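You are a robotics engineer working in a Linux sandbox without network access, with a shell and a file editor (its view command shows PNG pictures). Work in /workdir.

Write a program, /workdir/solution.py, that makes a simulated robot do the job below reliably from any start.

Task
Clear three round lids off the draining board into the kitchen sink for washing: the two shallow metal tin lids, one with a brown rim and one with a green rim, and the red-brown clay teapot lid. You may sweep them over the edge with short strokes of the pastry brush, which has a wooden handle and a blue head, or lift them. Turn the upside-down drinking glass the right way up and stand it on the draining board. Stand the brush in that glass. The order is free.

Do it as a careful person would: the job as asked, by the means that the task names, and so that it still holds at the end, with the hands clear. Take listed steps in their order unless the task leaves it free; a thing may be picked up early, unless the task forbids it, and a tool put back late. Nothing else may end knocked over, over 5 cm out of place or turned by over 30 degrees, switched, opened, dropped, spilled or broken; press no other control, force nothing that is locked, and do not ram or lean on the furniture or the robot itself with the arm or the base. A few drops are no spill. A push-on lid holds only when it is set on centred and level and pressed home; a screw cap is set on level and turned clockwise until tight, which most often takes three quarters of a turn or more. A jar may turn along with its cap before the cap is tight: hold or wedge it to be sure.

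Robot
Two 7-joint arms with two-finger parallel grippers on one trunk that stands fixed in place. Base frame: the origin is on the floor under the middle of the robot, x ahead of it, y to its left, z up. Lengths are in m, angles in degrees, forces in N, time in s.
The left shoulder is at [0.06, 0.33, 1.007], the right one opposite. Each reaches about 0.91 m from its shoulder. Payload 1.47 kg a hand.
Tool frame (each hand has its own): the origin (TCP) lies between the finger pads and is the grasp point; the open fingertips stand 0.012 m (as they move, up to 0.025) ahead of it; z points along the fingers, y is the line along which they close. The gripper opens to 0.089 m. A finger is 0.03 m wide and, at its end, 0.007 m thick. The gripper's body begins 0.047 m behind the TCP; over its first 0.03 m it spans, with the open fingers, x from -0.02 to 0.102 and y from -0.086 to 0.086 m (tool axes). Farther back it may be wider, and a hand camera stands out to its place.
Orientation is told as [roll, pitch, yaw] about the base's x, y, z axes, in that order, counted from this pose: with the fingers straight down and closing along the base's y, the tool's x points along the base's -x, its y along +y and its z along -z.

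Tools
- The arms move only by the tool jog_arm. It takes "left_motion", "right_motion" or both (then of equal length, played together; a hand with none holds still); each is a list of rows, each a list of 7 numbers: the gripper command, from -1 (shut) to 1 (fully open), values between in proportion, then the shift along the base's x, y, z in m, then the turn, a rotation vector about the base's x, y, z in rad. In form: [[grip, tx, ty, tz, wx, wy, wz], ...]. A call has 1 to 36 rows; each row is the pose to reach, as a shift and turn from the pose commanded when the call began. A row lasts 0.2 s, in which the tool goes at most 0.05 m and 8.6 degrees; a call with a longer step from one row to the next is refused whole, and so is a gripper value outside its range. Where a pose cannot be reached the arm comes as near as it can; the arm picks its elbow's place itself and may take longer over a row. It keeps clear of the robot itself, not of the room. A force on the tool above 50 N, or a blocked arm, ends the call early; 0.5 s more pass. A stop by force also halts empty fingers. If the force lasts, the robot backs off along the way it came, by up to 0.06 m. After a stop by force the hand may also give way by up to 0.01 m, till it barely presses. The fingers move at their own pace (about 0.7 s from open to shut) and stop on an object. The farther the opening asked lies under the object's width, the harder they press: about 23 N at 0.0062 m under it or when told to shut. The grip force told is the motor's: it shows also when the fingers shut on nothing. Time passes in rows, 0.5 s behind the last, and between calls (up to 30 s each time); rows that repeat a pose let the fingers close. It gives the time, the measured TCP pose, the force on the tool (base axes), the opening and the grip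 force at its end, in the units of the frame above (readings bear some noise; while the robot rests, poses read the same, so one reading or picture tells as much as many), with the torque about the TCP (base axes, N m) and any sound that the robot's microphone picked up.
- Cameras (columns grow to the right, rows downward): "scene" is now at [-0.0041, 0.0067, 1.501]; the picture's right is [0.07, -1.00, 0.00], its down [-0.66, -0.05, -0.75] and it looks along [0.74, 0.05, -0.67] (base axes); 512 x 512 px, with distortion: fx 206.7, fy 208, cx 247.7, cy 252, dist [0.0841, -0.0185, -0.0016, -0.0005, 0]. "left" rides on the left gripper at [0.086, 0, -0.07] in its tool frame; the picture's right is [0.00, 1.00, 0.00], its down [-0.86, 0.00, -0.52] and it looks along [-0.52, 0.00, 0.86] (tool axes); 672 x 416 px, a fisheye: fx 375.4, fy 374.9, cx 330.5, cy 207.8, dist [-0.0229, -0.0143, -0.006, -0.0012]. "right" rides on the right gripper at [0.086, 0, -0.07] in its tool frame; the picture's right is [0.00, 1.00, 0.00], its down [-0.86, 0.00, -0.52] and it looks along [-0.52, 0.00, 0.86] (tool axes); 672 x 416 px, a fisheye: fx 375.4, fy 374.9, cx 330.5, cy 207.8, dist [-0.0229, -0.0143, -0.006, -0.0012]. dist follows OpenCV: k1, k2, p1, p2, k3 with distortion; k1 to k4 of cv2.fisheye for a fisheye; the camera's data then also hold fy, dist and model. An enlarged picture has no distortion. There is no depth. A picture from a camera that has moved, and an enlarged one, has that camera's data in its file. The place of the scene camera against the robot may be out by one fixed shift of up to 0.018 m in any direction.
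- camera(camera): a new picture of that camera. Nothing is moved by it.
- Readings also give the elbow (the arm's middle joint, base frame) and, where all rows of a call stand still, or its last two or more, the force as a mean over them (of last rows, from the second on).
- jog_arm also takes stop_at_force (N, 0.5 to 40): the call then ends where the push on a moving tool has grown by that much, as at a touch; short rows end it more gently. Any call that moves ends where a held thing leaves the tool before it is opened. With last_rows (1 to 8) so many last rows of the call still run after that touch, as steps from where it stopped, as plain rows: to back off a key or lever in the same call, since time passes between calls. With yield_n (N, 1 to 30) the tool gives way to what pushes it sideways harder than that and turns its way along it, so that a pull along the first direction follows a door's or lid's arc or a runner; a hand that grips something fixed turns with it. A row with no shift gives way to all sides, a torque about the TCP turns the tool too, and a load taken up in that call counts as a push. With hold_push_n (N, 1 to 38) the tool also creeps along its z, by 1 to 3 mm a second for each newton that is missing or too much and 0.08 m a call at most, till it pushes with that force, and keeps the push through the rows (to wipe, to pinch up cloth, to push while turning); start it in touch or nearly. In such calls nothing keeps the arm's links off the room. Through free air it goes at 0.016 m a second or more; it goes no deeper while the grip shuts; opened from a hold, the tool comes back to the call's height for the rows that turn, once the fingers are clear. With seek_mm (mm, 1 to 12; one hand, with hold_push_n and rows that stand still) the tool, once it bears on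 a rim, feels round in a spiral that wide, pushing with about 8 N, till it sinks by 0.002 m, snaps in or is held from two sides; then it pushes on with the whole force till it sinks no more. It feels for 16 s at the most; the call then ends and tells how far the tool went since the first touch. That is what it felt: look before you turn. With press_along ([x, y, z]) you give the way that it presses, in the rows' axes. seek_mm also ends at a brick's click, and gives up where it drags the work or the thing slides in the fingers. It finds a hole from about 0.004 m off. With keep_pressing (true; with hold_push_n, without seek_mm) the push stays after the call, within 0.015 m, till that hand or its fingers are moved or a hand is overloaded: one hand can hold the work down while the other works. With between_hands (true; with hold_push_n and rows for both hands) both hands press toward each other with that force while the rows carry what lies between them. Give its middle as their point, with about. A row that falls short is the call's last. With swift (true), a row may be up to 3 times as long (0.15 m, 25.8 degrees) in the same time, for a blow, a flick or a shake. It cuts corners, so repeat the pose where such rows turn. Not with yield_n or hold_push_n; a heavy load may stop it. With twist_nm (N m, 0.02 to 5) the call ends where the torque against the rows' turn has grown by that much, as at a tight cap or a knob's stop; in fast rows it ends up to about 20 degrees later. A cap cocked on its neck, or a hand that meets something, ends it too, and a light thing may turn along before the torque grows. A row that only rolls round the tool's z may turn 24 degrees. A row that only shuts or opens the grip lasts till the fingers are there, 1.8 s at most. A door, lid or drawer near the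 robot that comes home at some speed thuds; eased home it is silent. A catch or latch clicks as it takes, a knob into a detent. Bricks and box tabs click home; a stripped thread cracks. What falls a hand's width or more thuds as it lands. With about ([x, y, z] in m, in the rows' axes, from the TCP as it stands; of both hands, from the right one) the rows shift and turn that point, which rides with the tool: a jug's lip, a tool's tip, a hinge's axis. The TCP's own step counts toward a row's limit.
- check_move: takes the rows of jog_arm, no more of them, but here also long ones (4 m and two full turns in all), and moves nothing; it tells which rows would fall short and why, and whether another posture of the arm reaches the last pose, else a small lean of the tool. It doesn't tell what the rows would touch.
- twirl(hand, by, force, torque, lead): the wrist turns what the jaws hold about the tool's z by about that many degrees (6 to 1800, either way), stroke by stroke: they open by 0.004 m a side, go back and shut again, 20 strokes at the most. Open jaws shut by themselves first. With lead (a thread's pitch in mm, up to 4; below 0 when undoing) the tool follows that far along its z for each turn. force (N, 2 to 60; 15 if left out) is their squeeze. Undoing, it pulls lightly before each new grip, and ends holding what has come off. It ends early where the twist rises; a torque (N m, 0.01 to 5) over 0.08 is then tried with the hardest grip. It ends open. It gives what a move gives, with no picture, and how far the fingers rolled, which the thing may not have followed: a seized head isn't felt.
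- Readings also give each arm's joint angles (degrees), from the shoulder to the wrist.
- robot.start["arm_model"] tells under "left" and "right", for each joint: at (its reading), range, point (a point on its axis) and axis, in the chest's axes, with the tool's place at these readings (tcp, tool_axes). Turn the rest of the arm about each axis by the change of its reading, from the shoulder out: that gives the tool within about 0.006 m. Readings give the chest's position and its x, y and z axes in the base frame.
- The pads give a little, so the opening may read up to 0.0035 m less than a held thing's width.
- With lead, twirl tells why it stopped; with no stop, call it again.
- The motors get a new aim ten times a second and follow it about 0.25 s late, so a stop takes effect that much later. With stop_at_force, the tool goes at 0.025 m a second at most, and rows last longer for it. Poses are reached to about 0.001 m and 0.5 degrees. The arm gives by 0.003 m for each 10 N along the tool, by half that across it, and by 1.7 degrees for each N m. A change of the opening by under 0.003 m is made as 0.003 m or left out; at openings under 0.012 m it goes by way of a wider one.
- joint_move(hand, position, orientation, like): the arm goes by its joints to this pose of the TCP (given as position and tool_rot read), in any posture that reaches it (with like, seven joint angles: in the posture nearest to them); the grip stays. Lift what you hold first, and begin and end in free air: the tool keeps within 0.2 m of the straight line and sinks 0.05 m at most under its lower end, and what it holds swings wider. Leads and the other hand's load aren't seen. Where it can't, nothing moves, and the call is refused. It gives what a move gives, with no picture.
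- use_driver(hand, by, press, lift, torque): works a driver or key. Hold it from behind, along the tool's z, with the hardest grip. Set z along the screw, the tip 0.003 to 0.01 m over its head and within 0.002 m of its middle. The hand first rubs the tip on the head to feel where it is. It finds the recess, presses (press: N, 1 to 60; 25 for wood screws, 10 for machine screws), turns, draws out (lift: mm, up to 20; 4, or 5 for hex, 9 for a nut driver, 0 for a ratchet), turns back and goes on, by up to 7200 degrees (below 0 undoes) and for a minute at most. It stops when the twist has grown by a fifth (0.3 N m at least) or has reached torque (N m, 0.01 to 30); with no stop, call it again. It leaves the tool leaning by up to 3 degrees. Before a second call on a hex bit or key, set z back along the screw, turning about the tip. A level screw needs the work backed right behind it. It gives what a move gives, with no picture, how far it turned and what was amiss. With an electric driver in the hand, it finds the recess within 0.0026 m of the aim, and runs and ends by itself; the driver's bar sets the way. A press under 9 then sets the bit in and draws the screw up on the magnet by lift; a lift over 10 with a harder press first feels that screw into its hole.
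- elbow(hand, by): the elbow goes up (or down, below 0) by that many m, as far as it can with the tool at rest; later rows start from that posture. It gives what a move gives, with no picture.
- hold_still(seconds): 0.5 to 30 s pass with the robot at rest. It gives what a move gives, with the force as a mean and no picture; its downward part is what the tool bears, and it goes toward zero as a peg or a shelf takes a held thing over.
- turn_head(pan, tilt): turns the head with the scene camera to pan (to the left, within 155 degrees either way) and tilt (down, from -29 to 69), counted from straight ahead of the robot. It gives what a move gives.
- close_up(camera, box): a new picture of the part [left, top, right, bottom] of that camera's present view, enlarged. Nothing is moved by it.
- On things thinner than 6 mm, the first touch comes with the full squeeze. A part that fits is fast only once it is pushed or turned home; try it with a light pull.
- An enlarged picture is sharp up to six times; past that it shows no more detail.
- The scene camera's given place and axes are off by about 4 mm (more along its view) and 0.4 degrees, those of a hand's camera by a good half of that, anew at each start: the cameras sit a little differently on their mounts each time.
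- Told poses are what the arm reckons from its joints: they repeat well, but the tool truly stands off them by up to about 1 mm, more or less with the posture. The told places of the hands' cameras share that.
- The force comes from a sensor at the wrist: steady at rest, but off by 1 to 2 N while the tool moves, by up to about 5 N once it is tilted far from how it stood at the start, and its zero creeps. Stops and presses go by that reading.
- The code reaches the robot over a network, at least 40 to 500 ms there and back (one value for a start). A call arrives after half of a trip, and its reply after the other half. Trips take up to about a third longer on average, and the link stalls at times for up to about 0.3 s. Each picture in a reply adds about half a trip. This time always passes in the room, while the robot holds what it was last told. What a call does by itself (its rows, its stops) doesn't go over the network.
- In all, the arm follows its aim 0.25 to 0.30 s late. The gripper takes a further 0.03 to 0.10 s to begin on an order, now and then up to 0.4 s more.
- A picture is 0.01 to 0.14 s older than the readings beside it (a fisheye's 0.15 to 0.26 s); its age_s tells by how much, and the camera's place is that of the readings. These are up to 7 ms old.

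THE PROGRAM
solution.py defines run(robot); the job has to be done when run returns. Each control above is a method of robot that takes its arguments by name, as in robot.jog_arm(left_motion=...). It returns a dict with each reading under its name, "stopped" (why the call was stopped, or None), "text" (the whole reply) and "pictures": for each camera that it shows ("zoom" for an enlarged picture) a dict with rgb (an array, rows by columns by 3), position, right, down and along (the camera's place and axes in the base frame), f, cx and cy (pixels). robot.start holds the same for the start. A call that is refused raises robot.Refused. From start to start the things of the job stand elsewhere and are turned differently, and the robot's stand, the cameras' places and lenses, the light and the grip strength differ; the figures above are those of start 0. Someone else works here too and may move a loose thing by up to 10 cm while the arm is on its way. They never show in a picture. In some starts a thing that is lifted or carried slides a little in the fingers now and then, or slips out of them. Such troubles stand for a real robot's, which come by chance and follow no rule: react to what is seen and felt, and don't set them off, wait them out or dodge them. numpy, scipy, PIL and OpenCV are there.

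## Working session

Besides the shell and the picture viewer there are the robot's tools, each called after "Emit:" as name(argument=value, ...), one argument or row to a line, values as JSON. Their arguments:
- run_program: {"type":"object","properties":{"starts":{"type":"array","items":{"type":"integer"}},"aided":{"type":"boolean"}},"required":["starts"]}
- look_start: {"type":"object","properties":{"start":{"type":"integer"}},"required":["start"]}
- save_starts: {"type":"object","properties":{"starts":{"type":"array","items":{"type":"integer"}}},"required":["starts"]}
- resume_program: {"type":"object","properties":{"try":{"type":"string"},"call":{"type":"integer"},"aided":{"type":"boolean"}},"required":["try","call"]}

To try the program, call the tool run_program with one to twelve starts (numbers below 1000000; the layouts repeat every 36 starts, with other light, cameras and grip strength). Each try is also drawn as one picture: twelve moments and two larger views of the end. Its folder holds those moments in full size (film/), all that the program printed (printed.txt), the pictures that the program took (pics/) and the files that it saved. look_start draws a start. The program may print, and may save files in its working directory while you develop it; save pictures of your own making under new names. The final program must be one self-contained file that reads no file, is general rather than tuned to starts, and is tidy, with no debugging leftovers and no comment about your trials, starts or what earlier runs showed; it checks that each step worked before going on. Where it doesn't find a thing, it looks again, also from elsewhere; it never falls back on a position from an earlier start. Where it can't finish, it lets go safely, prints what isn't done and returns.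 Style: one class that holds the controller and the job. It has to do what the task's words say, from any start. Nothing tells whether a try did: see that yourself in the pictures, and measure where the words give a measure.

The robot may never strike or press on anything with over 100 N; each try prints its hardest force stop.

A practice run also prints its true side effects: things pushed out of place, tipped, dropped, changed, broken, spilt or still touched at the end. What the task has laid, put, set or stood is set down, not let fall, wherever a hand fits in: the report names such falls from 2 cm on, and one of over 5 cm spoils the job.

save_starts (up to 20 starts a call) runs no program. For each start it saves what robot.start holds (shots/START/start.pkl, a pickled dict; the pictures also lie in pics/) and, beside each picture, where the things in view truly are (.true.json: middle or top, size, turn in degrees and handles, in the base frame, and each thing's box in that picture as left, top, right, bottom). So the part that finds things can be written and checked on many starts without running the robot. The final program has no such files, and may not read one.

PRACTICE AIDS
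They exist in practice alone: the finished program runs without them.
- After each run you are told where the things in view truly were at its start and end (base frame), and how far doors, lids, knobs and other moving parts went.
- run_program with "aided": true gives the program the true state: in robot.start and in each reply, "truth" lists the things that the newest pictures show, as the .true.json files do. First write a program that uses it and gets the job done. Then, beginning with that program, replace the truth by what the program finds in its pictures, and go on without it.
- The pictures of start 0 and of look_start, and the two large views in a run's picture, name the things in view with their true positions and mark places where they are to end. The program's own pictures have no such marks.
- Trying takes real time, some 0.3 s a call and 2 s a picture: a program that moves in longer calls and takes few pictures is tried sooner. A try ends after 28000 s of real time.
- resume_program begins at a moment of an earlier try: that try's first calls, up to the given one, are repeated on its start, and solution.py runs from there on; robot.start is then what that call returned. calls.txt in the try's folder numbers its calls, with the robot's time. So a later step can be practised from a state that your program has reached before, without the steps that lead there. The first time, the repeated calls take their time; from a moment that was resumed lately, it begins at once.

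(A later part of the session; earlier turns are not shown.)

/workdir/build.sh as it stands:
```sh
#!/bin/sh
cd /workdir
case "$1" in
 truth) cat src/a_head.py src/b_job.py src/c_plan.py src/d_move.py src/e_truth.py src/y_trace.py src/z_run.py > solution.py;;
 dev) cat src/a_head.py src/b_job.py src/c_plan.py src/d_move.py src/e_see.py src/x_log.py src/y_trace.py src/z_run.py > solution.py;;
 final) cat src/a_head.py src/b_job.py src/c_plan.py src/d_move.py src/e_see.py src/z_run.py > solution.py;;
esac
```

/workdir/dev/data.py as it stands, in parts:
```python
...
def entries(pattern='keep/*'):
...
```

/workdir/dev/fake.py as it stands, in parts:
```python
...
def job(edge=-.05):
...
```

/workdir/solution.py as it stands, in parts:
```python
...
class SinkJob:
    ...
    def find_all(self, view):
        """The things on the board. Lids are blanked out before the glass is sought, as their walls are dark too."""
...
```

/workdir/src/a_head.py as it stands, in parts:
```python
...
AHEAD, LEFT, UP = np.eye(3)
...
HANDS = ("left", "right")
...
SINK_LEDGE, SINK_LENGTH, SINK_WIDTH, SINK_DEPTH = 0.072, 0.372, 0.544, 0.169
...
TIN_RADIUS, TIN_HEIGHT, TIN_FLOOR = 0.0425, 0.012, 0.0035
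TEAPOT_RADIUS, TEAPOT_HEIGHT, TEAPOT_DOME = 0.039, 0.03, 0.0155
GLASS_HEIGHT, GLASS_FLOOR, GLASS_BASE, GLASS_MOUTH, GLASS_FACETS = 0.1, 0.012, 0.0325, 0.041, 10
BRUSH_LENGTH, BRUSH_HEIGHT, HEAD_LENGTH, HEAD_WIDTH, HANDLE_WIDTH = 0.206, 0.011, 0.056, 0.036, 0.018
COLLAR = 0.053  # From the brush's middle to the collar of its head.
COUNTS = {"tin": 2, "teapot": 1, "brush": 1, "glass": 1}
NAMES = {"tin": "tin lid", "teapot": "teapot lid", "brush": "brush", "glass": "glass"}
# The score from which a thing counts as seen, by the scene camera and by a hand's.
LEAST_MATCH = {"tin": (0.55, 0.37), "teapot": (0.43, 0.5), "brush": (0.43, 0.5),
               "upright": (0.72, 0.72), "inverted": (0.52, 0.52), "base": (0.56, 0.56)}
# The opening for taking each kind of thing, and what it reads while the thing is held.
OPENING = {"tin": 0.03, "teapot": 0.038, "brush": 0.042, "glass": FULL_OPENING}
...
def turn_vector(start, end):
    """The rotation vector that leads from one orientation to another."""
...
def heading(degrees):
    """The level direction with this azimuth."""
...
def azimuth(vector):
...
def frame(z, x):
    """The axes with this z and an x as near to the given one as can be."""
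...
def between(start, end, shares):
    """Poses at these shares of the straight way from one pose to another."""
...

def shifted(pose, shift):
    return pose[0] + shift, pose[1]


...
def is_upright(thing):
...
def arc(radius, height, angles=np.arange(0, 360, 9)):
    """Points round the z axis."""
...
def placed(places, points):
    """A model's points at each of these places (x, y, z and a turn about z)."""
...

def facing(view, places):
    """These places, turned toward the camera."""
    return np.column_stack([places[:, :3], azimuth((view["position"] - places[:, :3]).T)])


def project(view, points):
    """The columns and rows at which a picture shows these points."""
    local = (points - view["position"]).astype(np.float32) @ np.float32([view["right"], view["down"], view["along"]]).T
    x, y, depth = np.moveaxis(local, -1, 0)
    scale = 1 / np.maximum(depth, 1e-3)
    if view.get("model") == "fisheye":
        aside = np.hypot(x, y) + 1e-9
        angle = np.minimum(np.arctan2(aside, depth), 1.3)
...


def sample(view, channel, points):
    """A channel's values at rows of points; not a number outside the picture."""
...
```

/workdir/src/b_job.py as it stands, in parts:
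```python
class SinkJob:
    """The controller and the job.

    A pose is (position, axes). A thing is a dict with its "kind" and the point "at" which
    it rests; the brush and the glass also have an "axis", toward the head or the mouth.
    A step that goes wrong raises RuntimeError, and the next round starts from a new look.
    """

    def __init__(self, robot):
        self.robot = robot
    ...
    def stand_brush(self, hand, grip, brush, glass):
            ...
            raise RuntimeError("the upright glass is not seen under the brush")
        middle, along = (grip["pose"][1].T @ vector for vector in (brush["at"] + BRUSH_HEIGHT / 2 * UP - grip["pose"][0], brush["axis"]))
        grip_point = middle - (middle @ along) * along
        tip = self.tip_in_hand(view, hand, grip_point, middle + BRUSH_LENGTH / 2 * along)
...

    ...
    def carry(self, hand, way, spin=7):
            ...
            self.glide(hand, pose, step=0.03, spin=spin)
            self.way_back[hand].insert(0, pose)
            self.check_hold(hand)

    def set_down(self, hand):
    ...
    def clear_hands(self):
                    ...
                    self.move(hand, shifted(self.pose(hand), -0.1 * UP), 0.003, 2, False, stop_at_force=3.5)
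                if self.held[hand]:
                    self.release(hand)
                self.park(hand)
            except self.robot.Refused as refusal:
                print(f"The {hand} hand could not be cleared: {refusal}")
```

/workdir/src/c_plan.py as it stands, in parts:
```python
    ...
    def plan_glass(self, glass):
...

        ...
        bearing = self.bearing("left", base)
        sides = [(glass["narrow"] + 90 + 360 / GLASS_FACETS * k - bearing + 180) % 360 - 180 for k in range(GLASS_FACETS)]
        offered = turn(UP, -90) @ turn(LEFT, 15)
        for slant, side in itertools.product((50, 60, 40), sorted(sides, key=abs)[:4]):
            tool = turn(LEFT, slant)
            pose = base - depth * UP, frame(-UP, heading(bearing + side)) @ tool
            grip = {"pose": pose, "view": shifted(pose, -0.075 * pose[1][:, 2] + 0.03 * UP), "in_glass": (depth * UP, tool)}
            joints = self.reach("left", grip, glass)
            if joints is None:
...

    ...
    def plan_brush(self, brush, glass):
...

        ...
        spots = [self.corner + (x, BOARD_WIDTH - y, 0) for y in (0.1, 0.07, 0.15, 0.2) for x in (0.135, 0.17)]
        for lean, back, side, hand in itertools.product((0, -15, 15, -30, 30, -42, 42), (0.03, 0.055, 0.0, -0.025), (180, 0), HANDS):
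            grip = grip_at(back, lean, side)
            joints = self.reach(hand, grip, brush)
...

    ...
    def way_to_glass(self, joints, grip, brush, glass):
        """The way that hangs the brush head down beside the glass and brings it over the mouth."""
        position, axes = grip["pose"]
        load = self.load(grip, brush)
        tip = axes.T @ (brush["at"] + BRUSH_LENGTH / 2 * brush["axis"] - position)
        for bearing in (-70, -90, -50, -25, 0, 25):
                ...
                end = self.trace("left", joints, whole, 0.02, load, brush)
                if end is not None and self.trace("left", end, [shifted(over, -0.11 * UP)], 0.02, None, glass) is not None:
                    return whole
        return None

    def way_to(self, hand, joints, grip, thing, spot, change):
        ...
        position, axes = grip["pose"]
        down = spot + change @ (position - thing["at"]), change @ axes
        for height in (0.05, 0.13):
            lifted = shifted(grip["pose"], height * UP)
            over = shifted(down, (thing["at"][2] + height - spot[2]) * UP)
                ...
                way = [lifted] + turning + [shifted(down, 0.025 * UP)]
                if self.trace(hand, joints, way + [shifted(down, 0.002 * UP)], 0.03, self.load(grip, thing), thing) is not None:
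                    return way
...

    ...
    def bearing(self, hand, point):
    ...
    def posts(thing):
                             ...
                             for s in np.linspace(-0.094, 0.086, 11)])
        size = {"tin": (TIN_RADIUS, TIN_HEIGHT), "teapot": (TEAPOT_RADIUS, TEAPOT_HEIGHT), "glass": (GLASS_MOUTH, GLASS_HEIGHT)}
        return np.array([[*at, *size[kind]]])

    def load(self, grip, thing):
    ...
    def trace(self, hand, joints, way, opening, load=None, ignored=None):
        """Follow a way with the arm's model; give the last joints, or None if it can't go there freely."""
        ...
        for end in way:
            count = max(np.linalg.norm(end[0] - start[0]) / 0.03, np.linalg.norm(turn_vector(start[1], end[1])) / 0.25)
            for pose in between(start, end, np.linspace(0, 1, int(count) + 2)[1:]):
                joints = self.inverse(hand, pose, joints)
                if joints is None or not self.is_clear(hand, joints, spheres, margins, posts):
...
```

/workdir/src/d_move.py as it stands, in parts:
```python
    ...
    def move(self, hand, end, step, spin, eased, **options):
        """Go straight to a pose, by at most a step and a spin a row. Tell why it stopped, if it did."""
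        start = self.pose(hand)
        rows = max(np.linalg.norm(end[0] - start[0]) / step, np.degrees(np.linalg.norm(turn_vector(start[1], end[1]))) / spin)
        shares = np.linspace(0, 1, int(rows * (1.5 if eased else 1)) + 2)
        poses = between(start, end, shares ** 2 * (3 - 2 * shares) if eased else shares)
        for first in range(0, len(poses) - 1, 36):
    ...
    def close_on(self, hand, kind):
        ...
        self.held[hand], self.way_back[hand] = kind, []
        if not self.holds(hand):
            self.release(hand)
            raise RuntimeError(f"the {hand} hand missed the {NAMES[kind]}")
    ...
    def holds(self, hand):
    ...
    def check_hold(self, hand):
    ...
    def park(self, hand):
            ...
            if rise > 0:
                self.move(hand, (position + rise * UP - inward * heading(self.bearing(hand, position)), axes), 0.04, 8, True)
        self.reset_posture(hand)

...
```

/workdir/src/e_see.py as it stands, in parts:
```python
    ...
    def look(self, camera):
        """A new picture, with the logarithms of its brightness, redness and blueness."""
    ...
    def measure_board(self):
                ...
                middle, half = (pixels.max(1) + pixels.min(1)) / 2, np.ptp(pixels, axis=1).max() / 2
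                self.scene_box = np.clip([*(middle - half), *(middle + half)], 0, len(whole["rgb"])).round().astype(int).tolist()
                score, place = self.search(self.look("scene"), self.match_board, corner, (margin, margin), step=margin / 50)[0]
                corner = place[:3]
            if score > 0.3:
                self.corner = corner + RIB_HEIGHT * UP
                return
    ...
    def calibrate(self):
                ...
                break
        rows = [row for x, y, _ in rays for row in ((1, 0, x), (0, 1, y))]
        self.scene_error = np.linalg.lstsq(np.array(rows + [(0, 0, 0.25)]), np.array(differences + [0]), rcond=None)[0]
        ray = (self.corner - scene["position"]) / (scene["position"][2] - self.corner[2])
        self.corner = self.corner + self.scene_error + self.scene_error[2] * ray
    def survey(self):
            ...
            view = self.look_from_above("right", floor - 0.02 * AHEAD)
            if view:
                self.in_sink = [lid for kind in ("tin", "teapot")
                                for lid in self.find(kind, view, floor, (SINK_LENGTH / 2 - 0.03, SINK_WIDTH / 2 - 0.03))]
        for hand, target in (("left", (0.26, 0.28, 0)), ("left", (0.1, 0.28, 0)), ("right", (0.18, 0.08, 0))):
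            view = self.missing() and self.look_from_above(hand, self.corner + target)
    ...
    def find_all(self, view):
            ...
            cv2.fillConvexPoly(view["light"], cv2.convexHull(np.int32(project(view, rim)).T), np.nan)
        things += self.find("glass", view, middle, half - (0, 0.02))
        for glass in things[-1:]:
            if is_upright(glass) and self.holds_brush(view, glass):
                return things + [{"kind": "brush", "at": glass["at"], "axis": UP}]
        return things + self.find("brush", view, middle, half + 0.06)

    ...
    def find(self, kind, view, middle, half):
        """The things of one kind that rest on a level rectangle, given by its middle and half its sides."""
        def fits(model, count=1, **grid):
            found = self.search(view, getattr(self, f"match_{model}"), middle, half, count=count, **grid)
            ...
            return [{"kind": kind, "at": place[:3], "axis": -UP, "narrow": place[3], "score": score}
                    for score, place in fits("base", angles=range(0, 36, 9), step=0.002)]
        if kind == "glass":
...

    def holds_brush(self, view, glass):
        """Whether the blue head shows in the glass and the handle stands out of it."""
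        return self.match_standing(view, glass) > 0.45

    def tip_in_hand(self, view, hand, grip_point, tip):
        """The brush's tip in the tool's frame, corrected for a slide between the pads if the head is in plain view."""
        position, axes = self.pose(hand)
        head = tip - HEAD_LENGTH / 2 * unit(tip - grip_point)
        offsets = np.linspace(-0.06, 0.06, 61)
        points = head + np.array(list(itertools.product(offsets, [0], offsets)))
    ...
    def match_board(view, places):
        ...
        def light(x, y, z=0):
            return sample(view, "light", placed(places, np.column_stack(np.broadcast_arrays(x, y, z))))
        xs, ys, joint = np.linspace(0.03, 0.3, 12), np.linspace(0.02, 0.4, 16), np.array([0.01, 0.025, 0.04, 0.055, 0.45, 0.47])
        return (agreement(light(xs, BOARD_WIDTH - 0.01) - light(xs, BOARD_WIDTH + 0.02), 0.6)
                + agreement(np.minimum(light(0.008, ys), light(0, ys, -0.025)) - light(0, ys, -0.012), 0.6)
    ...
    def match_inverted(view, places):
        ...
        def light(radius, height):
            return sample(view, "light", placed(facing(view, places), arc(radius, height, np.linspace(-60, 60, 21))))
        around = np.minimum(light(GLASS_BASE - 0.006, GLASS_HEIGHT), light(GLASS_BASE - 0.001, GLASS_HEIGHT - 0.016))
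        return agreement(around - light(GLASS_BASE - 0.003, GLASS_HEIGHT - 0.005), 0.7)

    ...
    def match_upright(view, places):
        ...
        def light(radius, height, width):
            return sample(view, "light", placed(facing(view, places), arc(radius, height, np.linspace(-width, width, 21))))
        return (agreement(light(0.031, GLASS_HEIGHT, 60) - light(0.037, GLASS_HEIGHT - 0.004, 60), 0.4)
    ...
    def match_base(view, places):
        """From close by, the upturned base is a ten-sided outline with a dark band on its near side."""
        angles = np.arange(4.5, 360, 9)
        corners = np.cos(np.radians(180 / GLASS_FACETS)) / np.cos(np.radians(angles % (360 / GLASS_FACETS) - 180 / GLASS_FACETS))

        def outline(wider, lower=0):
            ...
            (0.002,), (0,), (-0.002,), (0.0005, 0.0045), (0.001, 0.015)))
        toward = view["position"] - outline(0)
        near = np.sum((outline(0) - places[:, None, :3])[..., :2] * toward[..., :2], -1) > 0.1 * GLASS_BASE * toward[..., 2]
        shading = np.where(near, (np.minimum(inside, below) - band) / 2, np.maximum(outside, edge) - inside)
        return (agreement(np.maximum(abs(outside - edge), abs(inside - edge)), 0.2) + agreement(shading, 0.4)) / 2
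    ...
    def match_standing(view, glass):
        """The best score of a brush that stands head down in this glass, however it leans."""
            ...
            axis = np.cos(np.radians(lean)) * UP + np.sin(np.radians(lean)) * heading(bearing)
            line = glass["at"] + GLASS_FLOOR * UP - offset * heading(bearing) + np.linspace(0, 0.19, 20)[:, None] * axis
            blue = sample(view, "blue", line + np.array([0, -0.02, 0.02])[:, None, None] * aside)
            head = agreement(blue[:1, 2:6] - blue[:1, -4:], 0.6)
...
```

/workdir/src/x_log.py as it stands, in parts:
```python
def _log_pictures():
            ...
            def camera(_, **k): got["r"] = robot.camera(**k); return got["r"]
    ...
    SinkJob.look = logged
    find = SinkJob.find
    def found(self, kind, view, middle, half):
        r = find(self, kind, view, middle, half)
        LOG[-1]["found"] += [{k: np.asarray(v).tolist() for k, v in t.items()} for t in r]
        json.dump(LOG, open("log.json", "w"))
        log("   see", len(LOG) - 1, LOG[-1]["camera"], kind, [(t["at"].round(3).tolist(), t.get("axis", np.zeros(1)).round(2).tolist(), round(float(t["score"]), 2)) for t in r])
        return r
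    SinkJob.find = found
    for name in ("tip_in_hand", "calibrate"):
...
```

```bash
cd /workdir && python - <<'EOF'
def edit(p,pairs):
    s=open(p).read()
    for a,b in pairs:
        assert s.count(a)==1,(p,a,s.count(a))
        s=s.replace(a,b)
    open(p,'w').write(s)
s=open('src/e_see.py').read()
old=s[s.index('        def fits(model'):s.index('    def holds_brush')]
edit('src/e_see.py',[(old,'''        def places(model, least, **grid):
            return [place for score, place in self.search(view, model, middle, half, **grid) if score > least]

        if kind == "brush":
            heads = self.search(view, self.match_head, middle, np.add(half, 0.08), count=2, step=0.006)
            fits = [self.search(view, self.match_brush, head, (0.05, 0.05), range(0, 360, 4))[0] for _, head in heads]
            score, place = max(fits, key=lambda fit: fit[0])
            brush = {"kind": kind, "at": place[:3] - COLLAR * heading(place[3]), "axis": heading(place[3])}
            return [brush] if score > (0.5 if view["close"] else 0.43) else []
        if kind == "tin":
            found = places(self.match_tin, 0.37 if view["close"] else 0.55, count=COUNTS[kind])
        elif kind == "teapot":
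            found = places(self.match_teapot, 0.5 if view["close"] else 0.43)
        elif view["close"]:
            found = places(self.match_base, 0.56, angles=range(0, 36, 9), step=0.002)
        else:
            for place in places(self.match_upright, 0.72):
                return [{"kind": kind, "at": place[:3], "axis": UP}]
            found = places(self.match_inverted, 0.52)
        if kind == "glass":
            return [{"kind": kind, "at": place[:3], "axis": -UP, "narrow": place[3]} for place in found]
        return [{"kind": kind, "at": place[:3]} for place in found]

'''),
('''    def holds_brush(self, view, glass):
        """Whether the blue head shows in the glass and the handle stands out of it."""
        return self.match_standing(view, glass) > 0.45

''',''),
('''        things += self.find("glass", view, middle, half - (0, 0.02))
        for glass in things[-1:]:
            if is_upright(glass) and self.holds_brush(view, glass):
                return things + [{"kind": "brush", "at": glass["at"], "axis": UP}]
''','''        for glass in self.find("glass", view, middle, half - (0, 0.02)):
            things.append(glass)
            if is_upright(glass) and self.match_standing(view, glass) > 0.45:
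                return things + [{"kind": "brush", "at": glass["at"], "axis": UP}]
'''),
('''                self.scene_box = np.clip([*(middle - half), *(middle + half)], 0, len(whole["rgb"])).round().astype(int).tolist()
                score, place = self.search(self.look("scene"), self.match_board, corner, (margin, margin), step=margin / 50)[0]
''','''                box = np.clip([*(middle - half), *(middle + half)], 0, len(whole["rgb"]))
                self.scene_box = [round(side) for side in box.tolist()]
                view = self.look("scene")
                score, place = self.search(view, self.match_board, corner, (margin, margin), step=margin / 50)[0]
'''),
('''        rows = [row for x, y, _ in rays for row in ((1, 0, x), (0, 1, y))]
        self.scene_error = np.linalg.lstsq(np.array(rows + [(0, 0, 0.25)]), np.array(differences + [0]), rcond=None)[0]
''','''        rows = [row for x, y, _ in rays for row in ((1, 0, x), (0, 1, y))] + [(0, 0, 0.25)]
        self.scene_error = np.linalg.lstsq(np.array(rows), np.array(differences + [0]), rcond=None)[0]
'''),
('''            if view:
                self.in_sink = [lid for kind in ("tin", "teapot")
                                for lid in self.find(kind, view, floor, (SINK_LENGTH / 2 - 0.03, SINK_WIDTH / 2 - 0.03))]
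''','''            if view:
                half = SINK_LENGTH / 2 - 0.03, SINK_WIDTH / 2 - 0.03
                self.in_sink = [lid for kind in ("tin", "teapot") for lid in self.find(kind, view, floor, half)]
'''),
('''"""The brush's tip in the tool's frame, corrected for a slide between the pads if the head is in plain view."""''','''"""The brush's tip in the tool's frame. If the head is in plain view, a slide in the pads is allowed for."""'''),
('''        xs, ys, joint = np.linspace(0.03, 0.3, 12), np.linspace(0.02, 0.4, 16), np.array([0.01, 0.025, 0.04, 0.055, 0.45, 0.47])
''','''        xs, ys = np.linspace(0.03, 0.3, 12), np.linspace(0.02, 0.4, 16)
        joint = np.array([0.01, 0.025, 0.04, 0.055, 0.45, 0.47])
'''),
('''            return sample(view, "light", placed(facing(view, places), arc(radius, height, np.linspace(-60, 60, 21))))
        around = np.minimum(light(GLASS_BASE - 0.006, GLASS_HEIGHT), light(GLASS_BASE - 0.001, GLASS_HEIGHT - 0.016))
''','''            return sample(view, "light", near_side(view, places, radius, height, 60))
        around = np.minimum(light(GLASS_BASE - 0.006, GLASS_HEIGHT), light(GLASS_BASE - 0.001, GLASS_HEIGHT - 0.016))
'''),
('''placed(facing(view, places), arc(radius, height, np.linspace(-width, width, 21))))''','''near_side(view, places, radius, height, width))'''),
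('''        angles = np.arange(4.5, 360, 9)
        corners = np.cos(np.radians(180 / GLASS_FACETS)) / np.cos(np.radians(angles % (360 / GLASS_FACETS) - 180 / GLASS_FACETS))
''','''        angles = np.arange(4.5, 360, 9)
        corners = np.cos(np.radians(FACET_ANGLE / 2)) / np.cos(np.radians(angles % FACET_ANGLE - FACET_ANGLE / 2))
'''),
('angles=range(0, 36, 9)','angles=range(0, FACET_ANGLE, 9)'),
('''        toward = view["position"] - outline(0)
        near = np.sum((outline(0) - places[:, None, :3])[..., :2] * toward[..., :2], -1) > 0.1 * GLASS_BASE * toward[..., 2]
''','''        outward, toward = outline(0) - places[:, None, :3], view["position"] - outline(0)
        near = np.sum(outward[..., :2] * toward[..., :2], -1) > 0.1 * GLASS_BASE * toward[..., 2]
'''),
('''            line = glass["at"] + GLASS_FLOOR * UP - offset * heading(bearing) + np.linspace(0, 0.19, 20)[:, None] * axis
''','''            foot = glass["at"] + GLASS_FLOOR * UP - offset * heading(bearing)
            line = foot + np.linspace(0, 0.19, 20)[:, None] * axis
'''),
])
s=open('src/a_head.py').read()
edit('src/a_head.py',[
(s[s.index('# The score from which'):s.index('# The opening for taking')],''),
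('GLASS_HEIGHT, GLASS_FLOOR, GLASS_BASE, GLASS_MOUTH, GLASS_FACETS = 0.1, 0.012, 0.0325, 0.041, 10','GLASS_HEIGHT, GLASS_FLOOR, GLASS_BASE, GLASS_MOUTH, FACET_ANGLE = 0.1, 0.012, 0.0325, 0.041, 36'),
(s[s.index('def facing'):s.index('def project')],'''def near_side(view, places, radius, height, width):
    """Points of an arc round each place, up to a width on both sides of the direction to the camera."""
    facing = np.column_stack([places[:, :3], azimuth((view["position"] - places[:, :3]).T)])
    return placed(facing, arc(radius, height, np.linspace(-width, width, 21)))


'''),
('''    local = (points - view["position"]).astype(np.float32) @ np.float32([view["right"], view["down"], view["along"]]).T
    x, y, depth = np.moveaxis(local, -1, 0)
''','''    axes = np.float32([view["right"], view["down"], view["along"]]).T
    x, y, depth = np.moveaxis((points - view["position"]).astype(np.float32) @ axes, -1, 0)
'''),
('''it rests; the brush and the glass also have an "axis", toward the head or the mouth.
''','''it rests. The brush and the glass also have an "axis", toward the head or the mouth, and
    the upturned glass has the direction in which its ten-sided base is "narrow".
'''),
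])
edit('src/b_job.py',[
('''        middle, along = (grip["pose"][1].T @ vector for vector in (brush["at"] + BRUSH_HEIGHT / 2 * UP - grip["pose"][0], brush["axis"]))
''','''        position, axes = grip["pose"]
        middle, along = axes.T @ (brush["at"] + BRUSH_HEIGHT / 2 * UP - position), axes.T @ brush["axis"]
'''),
])
edit('src/c_plan.py',[
('''        sides = [(glass["narrow"] + 90 + 360 / GLASS_FACETS * k - bearing + 180) % 360 - 180 for k in range(GLASS_FACETS)]
''','''        sides = (glass["narrow"] + 90 - bearing) % FACET_ANGLE + FACET_ANGLE * np.arange(-2, 2)
'''),
('sorted(sides, key=abs)[:4]','sorted(sides, key=abs)'),
('''            grip = {"pose": pose, "view": shifted(pose, -0.075 * pose[1][:, 2] + 0.03 * UP), "in_glass": (depth * UP, tool)}
''','''            view = shifted(pose, -0.075 * pose[1][:, 2] + 0.03 * UP)
            grip = {"pose": pose, "view": view, "in_glass": (depth * UP, tool)}
'''),
('''        for lean, back, side, hand in itertools.product((0, -15, 15, -30, 30, -42, 42), (0.03, 0.055, 0.0, -0.025), (180, 0), HANDS):
''','''        leans, backs = (0, -15, 15, -30, 30, -42, 42), (0.03, 0.055, 0.0, -0.025)
        for lean, back, side, hand in itertools.product(leans, backs, (180, 0), HANDS):
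'''),
('''                if end is not None and self.trace("left", end, [shifted(over, -0.11 * UP)], 0.02, None, glass) is not None:
''','''                inside = shifted(over, -0.11 * UP)
                if end is not None and self.trace("left", end, [inside], 0.02, None, glass) is not None:
'''),
('''        down = spot + change @ (position - thing["at"]), change @ axes
''','''        down = spot + change @ (position - thing["at"]), change @ axes
        load = self.load(grip, thing)
'''),
('0.03, self.load(grip, thing), thing) is not None','0.03, load, thing) is not None'),
('''        size = {"tin": (TIN_RADIUS, TIN_HEIGHT), "teapot": (TEAPOT_RADIUS, TEAPOT_HEIGHT), "glass": (GLASS_MOUTH, GLASS_HEIGHT)}
''','''        size = {"tin": (TIN_RADIUS, TIN_HEIGHT), "teapot": (TEAPOT_RADIUS, TEAPOT_HEIGHT),
                "glass": (GLASS_MOUTH, GLASS_HEIGHT)}
'''),
('''            count = max(np.linalg.norm(end[0] - start[0]) / 0.03, np.linalg.norm(turn_vector(start[1], end[1])) / 0.25)
            for pose in between(start, end, np.linspace(0, 1, int(count) + 2)[1:]):
''','''            for pose in between(start, end, np.linspace(0, 1, int(steps_between(start, end, 0.03, 14.3)) + 2)[1:]):
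'''),
])
edit('src/d_move.py',[
('''        rows = max(np.linalg.norm(end[0] - start[0]) / step, np.degrees(np.linalg.norm(turn_vector(start[1], end[1]))) / spin)
        shares = np.linspace(0, 1, int(rows * (1.5 if eased else 1)) + 2)
''','''        shares = np.linspace(0, 1, int(steps_between(start, end, step, spin) * (1.5 if eased else 1)) + 2)
'''),
('''        position, axes = self.pose(hand)
        if stopped or np.linalg.norm(end[0] - position) > 0.008 or np.linalg.norm(turn_vector(axes, end[1])) > 0.08:
''','''        if self.held[hand]:
            self.check_hold(hand)
        if stopped or steps_between(self.pose(hand), end, 0.008, 4.6) > 1:
'''),
('''                self.move(hand, (position + rise * UP - inward * heading(self.bearing(hand, position)), axes), 0.04, 8, True)
''','''                shift = rise * UP - inward * heading(self.bearing(hand, position))
                self.move(hand, (position + shift, axes), 0.04, 8, True)
'''),
])
edit('src/a_head.py',[('def shifted(pose','''def steps_between(start, end, step, spin):
    """How many steps of at most this length and this turn lead from one pose to another."""
    degrees = np.degrees(np.linalg.norm(turn_vector(start[1], end[1])))
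    return max(np.linalg.norm(end[0] - start[0]) / step, degrees / spin)


def shifted(pose''')])
edit('src/b_job.py',[('''            self.way_back[hand].insert(0, pose)
            self.check_hold(hand)
''','''            self.way_back[hand].insert(0, pose)
''')])
edit('src/x_log.py',[('''    find = SinkJob.find
''','''    find = SinkJob.find
    search, scores = SinkJob.search, []
    def scored(view, match, *a, **k):
        r = search(view, match, *a, **k)
        if match.__name__ != "match_head": scores.extend(round(float(s), 2) for s, _ in r)
        return r
    SinkJob.search = staticmethod(scored)
'''),('''        r = find(self, kind, view, middle, half)
''','''        scores.clear(); r = find(self, kind, view, middle, half)
'''),(''', round(float(t["score"]), 2)) for t in r])''',''') for t in r], scores)''')])
EOF
./build.sh final; awk 'length>120{print FILENAME": "FNR": "length}' solution.py; python -m pyflakes solution.py 2>&1 | head; python - <<'EOF'
import re
s=open('/workdir/solution.py').read()
for n in set(re.findall(r'\b[A-Z][A-Z_]{2,}\b',s))|set(re.findall(r'def (\w+)',s)):
    if len(re.findall(r'\b'+n+r'\b',s))<2: print('once',n)
EOF
wc -l solution.py; ./build.sh dev; cd dev; python mc.py 1 150 '[0,1,2,3,4]' | tail -3
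```

```text
solution.py: 282: 137
solution.py: 413: 122
solution.py: 418: 124
solution.py: 447: 133
solution.py: 488: 123
solution.py: 501: 128
solution.py: 554: 128
solution.py: 665: 126
solution.py: 737: 125
python3.13: No module named pyflakes
once __init__
once TCP
once facing
once INTER_LINEAR
once LEAST_MATCH
1018 solution.py
(19, 3, 57, 0.093) ok ['tirs', 'telb', 'ters', 'gllh', 'brlp', 'brlg'] 0s
(19, 3, 318, 0.06) ok ['tirs', 'telb', 'ters', 'gllh', 'brlp', 'brlb', 'brlg'] 1s
Counter({'ok': 107, 'skip': 43})Traceback (most recent call last):
  File "<stdin>", line 94, in <module>
  File "<stdin>", line 4, in edit
AssertionError: ('src/a_head.py', 'it rests; the brush and the glass also have an "axis", toward the head or the mouth.\n', 0)
```

```bash
cd /workdir && cat > dev/ed.py <<'EOF'
def edit(p,pairs):
    s=open(p).read()
    for a,b in pairs:
        assert s.count(a)==1,(p,a,s.count(a))
        s=s.replace(a,b)
    open(p,'w').write(s)
EOF
grep -n -A4 "A pose is" src/a_head.py; python - <<'EOF'
import sys;sys.path.insert(0,'dev')
from ed import edit
s=open('src/a_head.py').read()
edit('src/a_head.py',[
(s[s.index('# The score from which'):s.index('# The opening for taking')],''),
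('GLASS_MOUTH, GLASS_FACETS = 0.1, 0.012, 0.0325, 0.041, 10','GLASS_MOUTH, FACET_ANGLE = 0.1, 0.012, 0.0325, 0.041, 36'),
(s[s.index('def facing'):s.index('def project')],'''def near_side(view, places, radius, height, width):
    """Points of an arc round each place, up to a width on both sides of the direction to the camera."""
    facing = np.column_stack([places[:, :3], azimuth((view["position"] - places[:, :3]).T)])
    return placed(facing, arc(radius, height, np.linspace(-width, width, 21)))


'''),
('''    local = (points - view["position"]).astype(np.float32) @ np.float32([view["right"], view["down"], view["along"]]).T
    x, y, depth = np.moveaxis(local, -1, 0)
''','''    axes = np.float32([view["right"], view["down"], view["along"]]).T
    x, y, depth = np.moveaxis((points - view["position"]).astype(np.float32) @ axes, -1, 0)
'''),
(s[s.index('    A pose is (position'):s.index('    A step that goes wrong')],'''    A pose is (position, axes). A thing is a dict with its "kind" and the point "at" which
    it rests. The brush and the glass also have an "axis", toward the head or the mouth, and
    the upturned glass has the direction in which its ten-sided base is "narrow".
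'''),
('def shifted(pose','''def steps_between(start, end, step, spin):
    """How many steps of at most this length and this turn lead from one pose to another."""
    degrees = np.degrees(np.linalg.norm(turn_vector(start[1], end[1])))
    return max(np.linalg.norm(end[0] - start[0]) / step, degrees / spin)


def shifted(pose'''),
])
edit('src/b_job.py',[
('''        middle, along = (grip["pose"][1].T @ vector for vector in (brush["at"] + BRUSH_HEIGHT / 2 * UP - grip["pose"][0], brush["axis"]))
''','''        position, axes = grip["pose"]
        middle, along = axes.T @ (brush["at"] + BRUSH_HEIGHT / 2 * UP - position), axes.T @ brush["axis"]
'''),
('''            self.way_back[hand].insert(0, pose)
            self.check_hold(hand)
''','''            self.way_back[hand].insert(0, pose)
''')
])
edit('src/c_plan.py',[
('''        sides = [(glass["narrow"] + 90 + 360 / GLASS_FACETS * k - bearing + 180) % 360 - 180 for k in range(GLASS_FACETS)]
''','''        sides = (glass["narrow"] + 90 - bearing) % FACET_ANGLE + FACET_ANGLE * np.arange(-2, 2)
'''),
('sorted(sides, key=abs)[:4]','sorted(sides, key=abs)'),
('''            grip = {"pose": pose, "view": shifted(pose, -0.075 * pose[1][:, 2] + 0.03 * UP), "in_glass": (depth * UP, tool)}
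''','''            view = shifted(pose, -0.075 * pose[1][:, 2] + 0.03 * UP)
            grip = {"pose": pose, "view": view, "in_glass": (depth * UP, tool)}
'''),
('''        for lean, back, side, hand in itertools.product((0, -15, 15, -30, 30, -42, 42), (0.03, 0.055, 0.0, -0.025), (180, 0), HANDS):
''','''        leans, backs = (0, -15, 15, -30, 30, -42, 42), (0.03, 0.055, 0.0, -0.025)
        for lean, back, side, hand in itertools.product(leans, backs, (180, 0), HANDS):
'''),
('''                if end is not None and self.trace("left", end, [shifted(over, -0.11 * UP)], 0.02, None, glass) is not None:
''','''                inside = shifted(over, -0.11 * UP)
                if end is not None and self.trace("left", end, [inside], 0.02, None, glass) is not None:
'''),
('''        down = spot + change @ (position - thing["at"]), change @ axes
''','''        down = spot + change @ (position - thing["at"]), change @ axes
        load = self.load(grip, thing)
'''),
('0.03, self.load(grip, thing), thing) is not None','0.03, load, thing) is not None'),
('''        size = {"tin": (TIN_RADIUS, TIN_HEIGHT), "teapot": (TEAPOT_RADIUS, TEAPOT_HEIGHT), "glass": (GLASS_MOUTH, GLASS_HEIGHT)}
''','''        size = {"tin": (TIN_RADIUS, TIN_HEIGHT), "teapot": (TEAPOT_RADIUS, TEAPOT_HEIGHT),
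                "glass": (GLASS_MOUTH, GLASS_HEIGHT)}
'''),
('''            count = max(np.linalg.norm(end[0] - start[0]) / 0.03, np.linalg.norm(turn_vector(start[1], end[1])) / 0.25)
            for pose in between(start, end, np.linspace(0, 1, int(count) + 2)[1:]):
''','''            for pose in between(start, end, np.linspace(0, 1, int(steps_between(start, end, 0.03, 14)) + 2)[1:]):
'''),
])
edit('src/d_move.py',[
('''        rows = max(np.linalg.norm(end[0] - start[0]) / step, np.degrees(np.linalg.norm(turn_vector(start[1], end[1]))) / spin)
        shares = np.linspace(0, 1, int(rows * (1.5 if eased else 1)) + 2)
''','''        shares = np.linspace(0, 1, int(steps_between(start, end, step, spin) * (1.5 if eased else 1)) + 2)
'''),
('''        position, axes = self.pose(hand)
        if stopped or np.linalg.norm(end[0] - position) > 0.008 or np.linalg.norm(turn_vector(axes, end[1])) > 0.08:
''','''        self.check_hold(hand)
        if stopped or steps_between(self.pose(hand), end, 0.008, 4.5) > 1:
'''),
('''        if self.held[hand]:
            self.check_hold(hand)
        return max''','''        self.check_hold(hand)
        return max'''),
('''        if not self.holds(hand):
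            raise RuntimeError(f"the {hand} hand no longer''','''        if self.held[hand] and not self.holds(hand):
            raise RuntimeError(f"the {hand} hand no longer'''),
('''                self.move(hand, (position + rise * UP - inward * heading(self.bearing(hand, position)), axes), 0.04, 8, True)
''','''                shift = rise * UP - inward * heading(self.bearing(hand, position))
                self.move(hand, (position + shift, axes), 0.04, 8, True)
'''),
])
edit('src/x_log.py',[('''    find = SinkJob.find
''','''    find = SinkJob.find
    search, scores = SinkJob.search, []
    def scored(view, match, *a, **k):
        r = search(view, match, *a, **k)
        if match.__name__ != "match_head": scores.extend(round(float(s), 2) for s, _ in r)
        return r
    SinkJob.search = staticmethod(scored)
'''),('''        r = find(self, kind, view, middle, half)
''','''        scores.clear(); r = find(self, kind, view, middle, half)
'''),(''', round(float(t["score"]), 2)) for t in r])''',''') for t in r], scores)''')])
EOF
./build.sh final; awk 'length>120{print FILENAME": "FNR": "length}' solution.py; python - <<'EOF'
import re
s=open('/workdir/solution.py').read()
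for n in set(re.findall(r'\b[A-Z][A-Z_]{2,}\b',s))|set(re.findall(r'def (\w+)',s)):
    if len(re.findall(r'\b'+n+r'\b',s))<2: print('once',n)
EOF
wc -l solution.py; ./build.sh dev; cd dev; python mc.py 1 150 '[0,1,2,3,4]' | tail -1
cat > regress.py <<'EOF'
from fake import *
n=bad=0
for e in entries('keep/016_*'):
    if e['tag']!='survey' or e['i']%3: continue
    j=job();j.corner=np.array(e['corner']);j.scene_error=np.array(e['error']);T=j.find_all(view(j,e));n+=1
    a=[(t['kind'],t['at'].round(3).tolist()) for t in T if not(t['kind']=='brush' and S.is_upright(t))];b=[(t['kind'],np.round(t['at'],3).tolist()) for t in e['found']]
    if a!=b: bad+=1;print(e['run'],e['i'],a,b)
print(n,bad)
EOF
python regress.py
```

```text
solution.py: 282: 137
solution.py: 413: 122
solution.py: 418: 124
solution.py: 447: 133
solution.py: 488: 123
solution.py: 501: 128
solution.py: 554: 128
solution.py: 665: 126
solution.py: 737: 125
once __init__
once INTER_LINEAR
once facing
once TCP
once LEAST_MATCH
1018 solution.py
Counter({'ok': 107, 'skip': 43})Traceback (most recent call last):
  File "<stdin>", line 19, in <module>
ValueError: substring not found
Traceback (most recent call last):
  File "/workdir/dev/regress.py", line 5, in <module>
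    j=job();j.corner=np.array(e['corner']);j.scene_error=np.array(e['error']);T=j.find_all(view(j,e));n+=1
                                                                                ~~~~~~~~~~^^^^^^^^^^^
  File "/workdir/tmp/clean.py", line 843, in find_all
    for glass in self.find("glass", view, middle, half - (0, 0.02)):
                 ~~~~~~~~~^^^^^^^^^^^^^^^^^^^^^^^^^^^^^^^^^^^^^^^^^
  File "/workdir/tmp/clean.py", line 883, in find
    for place in places(self.match_upright, 0.72):
                 ~~~~~~^^^^^^^^^^^^^^^^^^^^^^^^^^
  File "/workdir/tmp/clean.py", line 868, in places
    return [place for score, place in self.search(view, model, middle, half, **grid) if score > least]
                                      ~~~~~~~~~~~^^^^^^^^^^^^^^^^^^^^^^^^^^^^^^^^^^^
  File "/workdir/tmp/clean.py", line 908, in search
    scores = np.concatenate([match(view, part) for part in np.array_split(grid, len(grid) // 8000 + 1)])
                             ~~~~~^^^^^^^^^^^^
  File "/workdir/tmp/clean.py", line 985, in match_upright
    return (agreement(light(0.031, GLASS_HEIGHT, 60) - light(0.037, GLASS_HEIGHT - 0.004, 60), 0.4)
                      ~~~~~^^^^^^^^^^^^^^^^^^^^^^^^^
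  File "/workdir/tmp/clean.py", line 984, in light
    return sample(view, "light", near_side(view, places, radius, height, width))
                                 ^^^^^^^^^
NameError: name 'near_side' is not defined
```

```bash
cd /workdir && cat > tmp/e.py <<'EOF'
import sys;sys.path.insert(0,'dev')
from ed import edit
s=open('src/a_head.py').read()
edit('src/a_head.py',[
(s[s.index('# The score from which'):s.index('# The opening for taking')],''),
('GLASS_MOUTH, GLASS_FACETS = 0.1, 0.012, 0.0325, 0.041, 10','GLASS_MOUTH, FACET_ANGLE = 0.1, 0.012, 0.0325, 0.041, 36'),
(s[s.index('def facing'):s.index('def project')],'''def near_side(view, places, radius, height, width):
    """Points of an arc round each place, up to a width on both sides of the direction to the camera."""
    facing = np.column_stack([places[:, :3], azimuth((view["position"] - places[:, :3]).T)])
    return placed(facing, arc(radius, height, np.linspace(-width, width, 21)))


'''),
('''    local = (points - view["position"]).astype(np.float32) @ np.float32([view["right"], view["down"], view["along"]]).T
    x, y, depth = np.moveaxis(local, -1, 0)
''','''    axes = np.float32([view["right"], view["down"], view["along"]]).T
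    x, y, depth = np.moveaxis((points - view["position"]).astype(np.float32) @ axes, -1, 0)
'''),
('def shifted(pose','''def steps_between(start, end, step, spin):
    """How many steps of at most this length and this turn lead from one pose to another."""
    degrees = np.degrees(np.linalg.norm(turn_vector(start[1], end[1])))
    return max(np.linalg.norm(end[0] - start[0]) / step, degrees / spin)


def shifted(pose'''),
])
edit('src/b_job.py',[
('''it rests; the brush and the glass also have an "axis", toward the head or the mouth.
''','''it rests. The brush and the glass also have an "axis", toward the head or the mouth, and
    the upturned glass has the direction in which its ten-sided base is "narrow".
'''),
('''        middle, along = (grip["pose"][1].T @ vector for vector in (brush["at"] + BRUSH_HEIGHT / 2 * UP - grip["pose"][0], brush["axis"]))
''','''        position, axes = grip["pose"]
        middle, along = axes.T @ (brush["at"] + BRUSH_HEIGHT / 2 * UP - position), axes.T @ brush["axis"]
'''),
('''            self.way_back[hand].insert(0, pose)
            self.check_hold(hand)
''','''            self.way_back[hand].insert(0, pose)
''')
])
edit('src/c_plan.py',[
('''[(glass["narrow"] + 90 + 360 / GLASS_FACETS * k - bearing + 180) % 360 - 180 for k in range(GLASS_FACETS)]''','''(glass["narrow"] + 90 - bearing) % FACET_ANGLE + FACET_ANGLE * np.arange(-2, 2)'''),
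('sorted(sides, key=abs)[:4]','sorted(sides, key=abs)'),
('''            grip = {"pose": pose, "view": shifted(pose, -0.075 * pose[1][:, 2] + 0.03 * UP), ''','''            view = shifted(pose, -0.075 * pose[1][:, 2] + 0.03 * UP)
            grip = {"pose": pose, "view": view, '''),
('''        for lean, back, side, hand in itertools.product((0, -15, 15, -30, 30, -42, 42), (0.03, 0.055, 0.0, -0.025), ''','''        leans, backs = (0, -15, 15, -30, 30, -42, 42), (0.03, 0.055, 0.0, -0.025)
        for lean, back, side, hand in itertools.product(leans, backs, '''),
('''                if end is not None and self.trace("left", end, [shifted(over, -0.11 * UP)], ''','''                inside = shifted(over, -0.11 * UP)
                if end is not None and self.trace("left", end, [inside], '''),
('''(position - thing["at"]), change @ axes
''','''(position - thing["at"]), change @ axes
        load = self.load(grip, thing)
'''),
('0.03, self.load(grip, thing), thing) is not None','0.03, load, thing) is not None'),
('TEAPOT_HEIGHT), "glass": (','TEAPOT_HEIGHT),\n                "glass": ('),
('''            count = max(np.linalg.norm(end[0] - start[0]) / 0.03, np.linalg.norm(turn_vector(start[1], end[1])) / 0.25)
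''',''),('int(count) + 2','int(steps_between(start, end, 0.03, 14)) + 2'),
])
edit('src/d_move.py',[
('''        rows = max(np.linalg.norm(end[0] - start[0]) / step, np.degrees(np.linalg.norm(turn_vector(start[1], end[1]))) / spin)
''',''),('int(rows * (','int(steps_between(start, end, step, spin) * ('),
('''        position, axes = self.pose(hand)
        if stopped or np.linalg.norm(end[0] - position) > 0.008 or np.linalg.norm(turn_vector(axes, end[1])) > 0.08:
''','''        self.check_hold(hand)
        if stopped or steps_between(self.pose(hand), end, 0.008, 4.5) > 1:
'''),
('''        if self.held[hand]:
            self.check_hold(hand)
        return max''','''        self.check_hold(hand)
        return max'''),
('''        if not self.holds(hand):
            raise RuntimeError(f"the {hand} hand no longer''','''        if self.held[hand] and not self.holds(hand):
            raise RuntimeError(f"the {hand} hand no longer'''),
('''                self.move(hand, (position + rise * UP - inward * heading(self.bearing(hand, position)), axes), 0.04, 8, True)
''','''                shift = rise * UP - inward * heading(self.bearing(hand, position))
                self.move(hand, (position + shift, axes), 0.04, 8, True)
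'''),
])
edit('src/x_log.py',[('''    find = SinkJob.find
''','''    find = SinkJob.find
    search, scores = SinkJob.search, []
    def scored(view, match, *a, **k):
        r = search(view, match, *a, **k)
        if match.__name__ != "match_head": scores.extend(round(float(s), 2) for s, _ in r)
        return r
    SinkJob.search = staticmethod(scored)
'''),('''        r = find(self, kind, view, middle, half)
''','''        scores.clear(); r = find(self, kind, view, middle, half)
'''),(''', round(float(t["score"]), 2)) for t in r])''',''') for t in r], scores)''')])
EOF
python tmp/e.py && cat > dev/lint.sh <<'EOF'
cd /workdir; ./build.sh final; awk 'length>120{print FILENAME": "FNR": "length}' solution.py; python - <<'EOT'
import re
s=open('/workdir/solution.py').read()
for n in set(re.findall(r'\b[A-Z][A-Z_]{2,}\b',s))|set(re.findall(r'def (\w+)',s)):
    if len(re.findall(r'\b'+n+r'\b',s))<2 and n not in ('__init__','TCP','INTER_LINEAR'): print('once',n)
EOT
wc -l solution.py
EOF
sh dev/lint.sh; ./build.sh dev; cd dev; python mc.py 1 150 '[0,1,2,3,4]' | tail -1; python regress.py
```

```text
1026 solution.py
Counter({'ok': 107, 'skip': 43})
29 0
```

```bash
cd /workdir && grep -B2 -A6 "held thing left the tool; the co" runs/009_start18/trace.txt | cut -c1-190 | head -12
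```

```text
    34.0 l n12 [0.8302, 0.2043, 0.9271] [-0.1, 50.3, 179.9] F[0.5, -0.4, 0.8] T[0.08, 0.15, 0.01] w0.0888 q[10, 42, -4, 85, -46, 5, 52]   
    35.9 l n2 [0.83, 0.2048, 0.9262] [-0.1, 50.2, 180.0] F[-0.5, -0.1, 0.1] T[0.12, 0.08, 0.01] w0.0728 q[10, 42, -4, 85, -46, 5, 52]   
    38.1 l n3 [0.8298, 0.205, 0.9793] [0.0, 49.9, -179.9] F[0.2, 1.0, 1.5] T[0.06, 0.03, -0.01] w0.0 q[5, 37, 3, 85, -41, 11, 44] stopped in row 3 (left hand): the held thing left the tool; 
the left hand did not get there (stopped in row 3 (left hand): the held thing left the tool; the commanded pose is now the measured one)
    39.6 l n4 [0.7808, 0.2129, 1.0522] [0.1, 50.0, -179.9] F[0.4, -0.1, -0.5] T[0.04, 0.01, -0.03] w0.0 q[1, 22, 8, 96, -37, 15, 39]   
plan_glass glass [0.817 0.204 0.852] left lean None final True napp 1 nway 3 0.0s
    45.5 l n2 [0.4297, 0.4606, 1.1301] [0.0, 10.0, -179.8] F[0.6, -0.1, 0.1] T[0.01, 0.08, -0.02] w0.0888 q[-19, -24, -2, 116, 3, 78, -21]   
    49.2 l n15 [0.7604, 0.2084, 1.0041] [0.1, 49.9, 174.9] F[0.2, 0.0, 0.3] T[0.05, 0.07, -0.02] w0.0888 q[8, 22, 0, 105, -29, 3, 31]   
plan_glass glass [0.817 0.204 0.852] left lean None final True napp 1 nway 3 0.0s
    51.0 l n4 [0.7712, 0.2085, 0.965] [-0.1, 50.3, 174.7] F[0.4, -0.3, 0.4] T[0.06, 0.11, -0.02] w0.0888 q[12, 28, -7, 104, -32, -2, 35]   
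```

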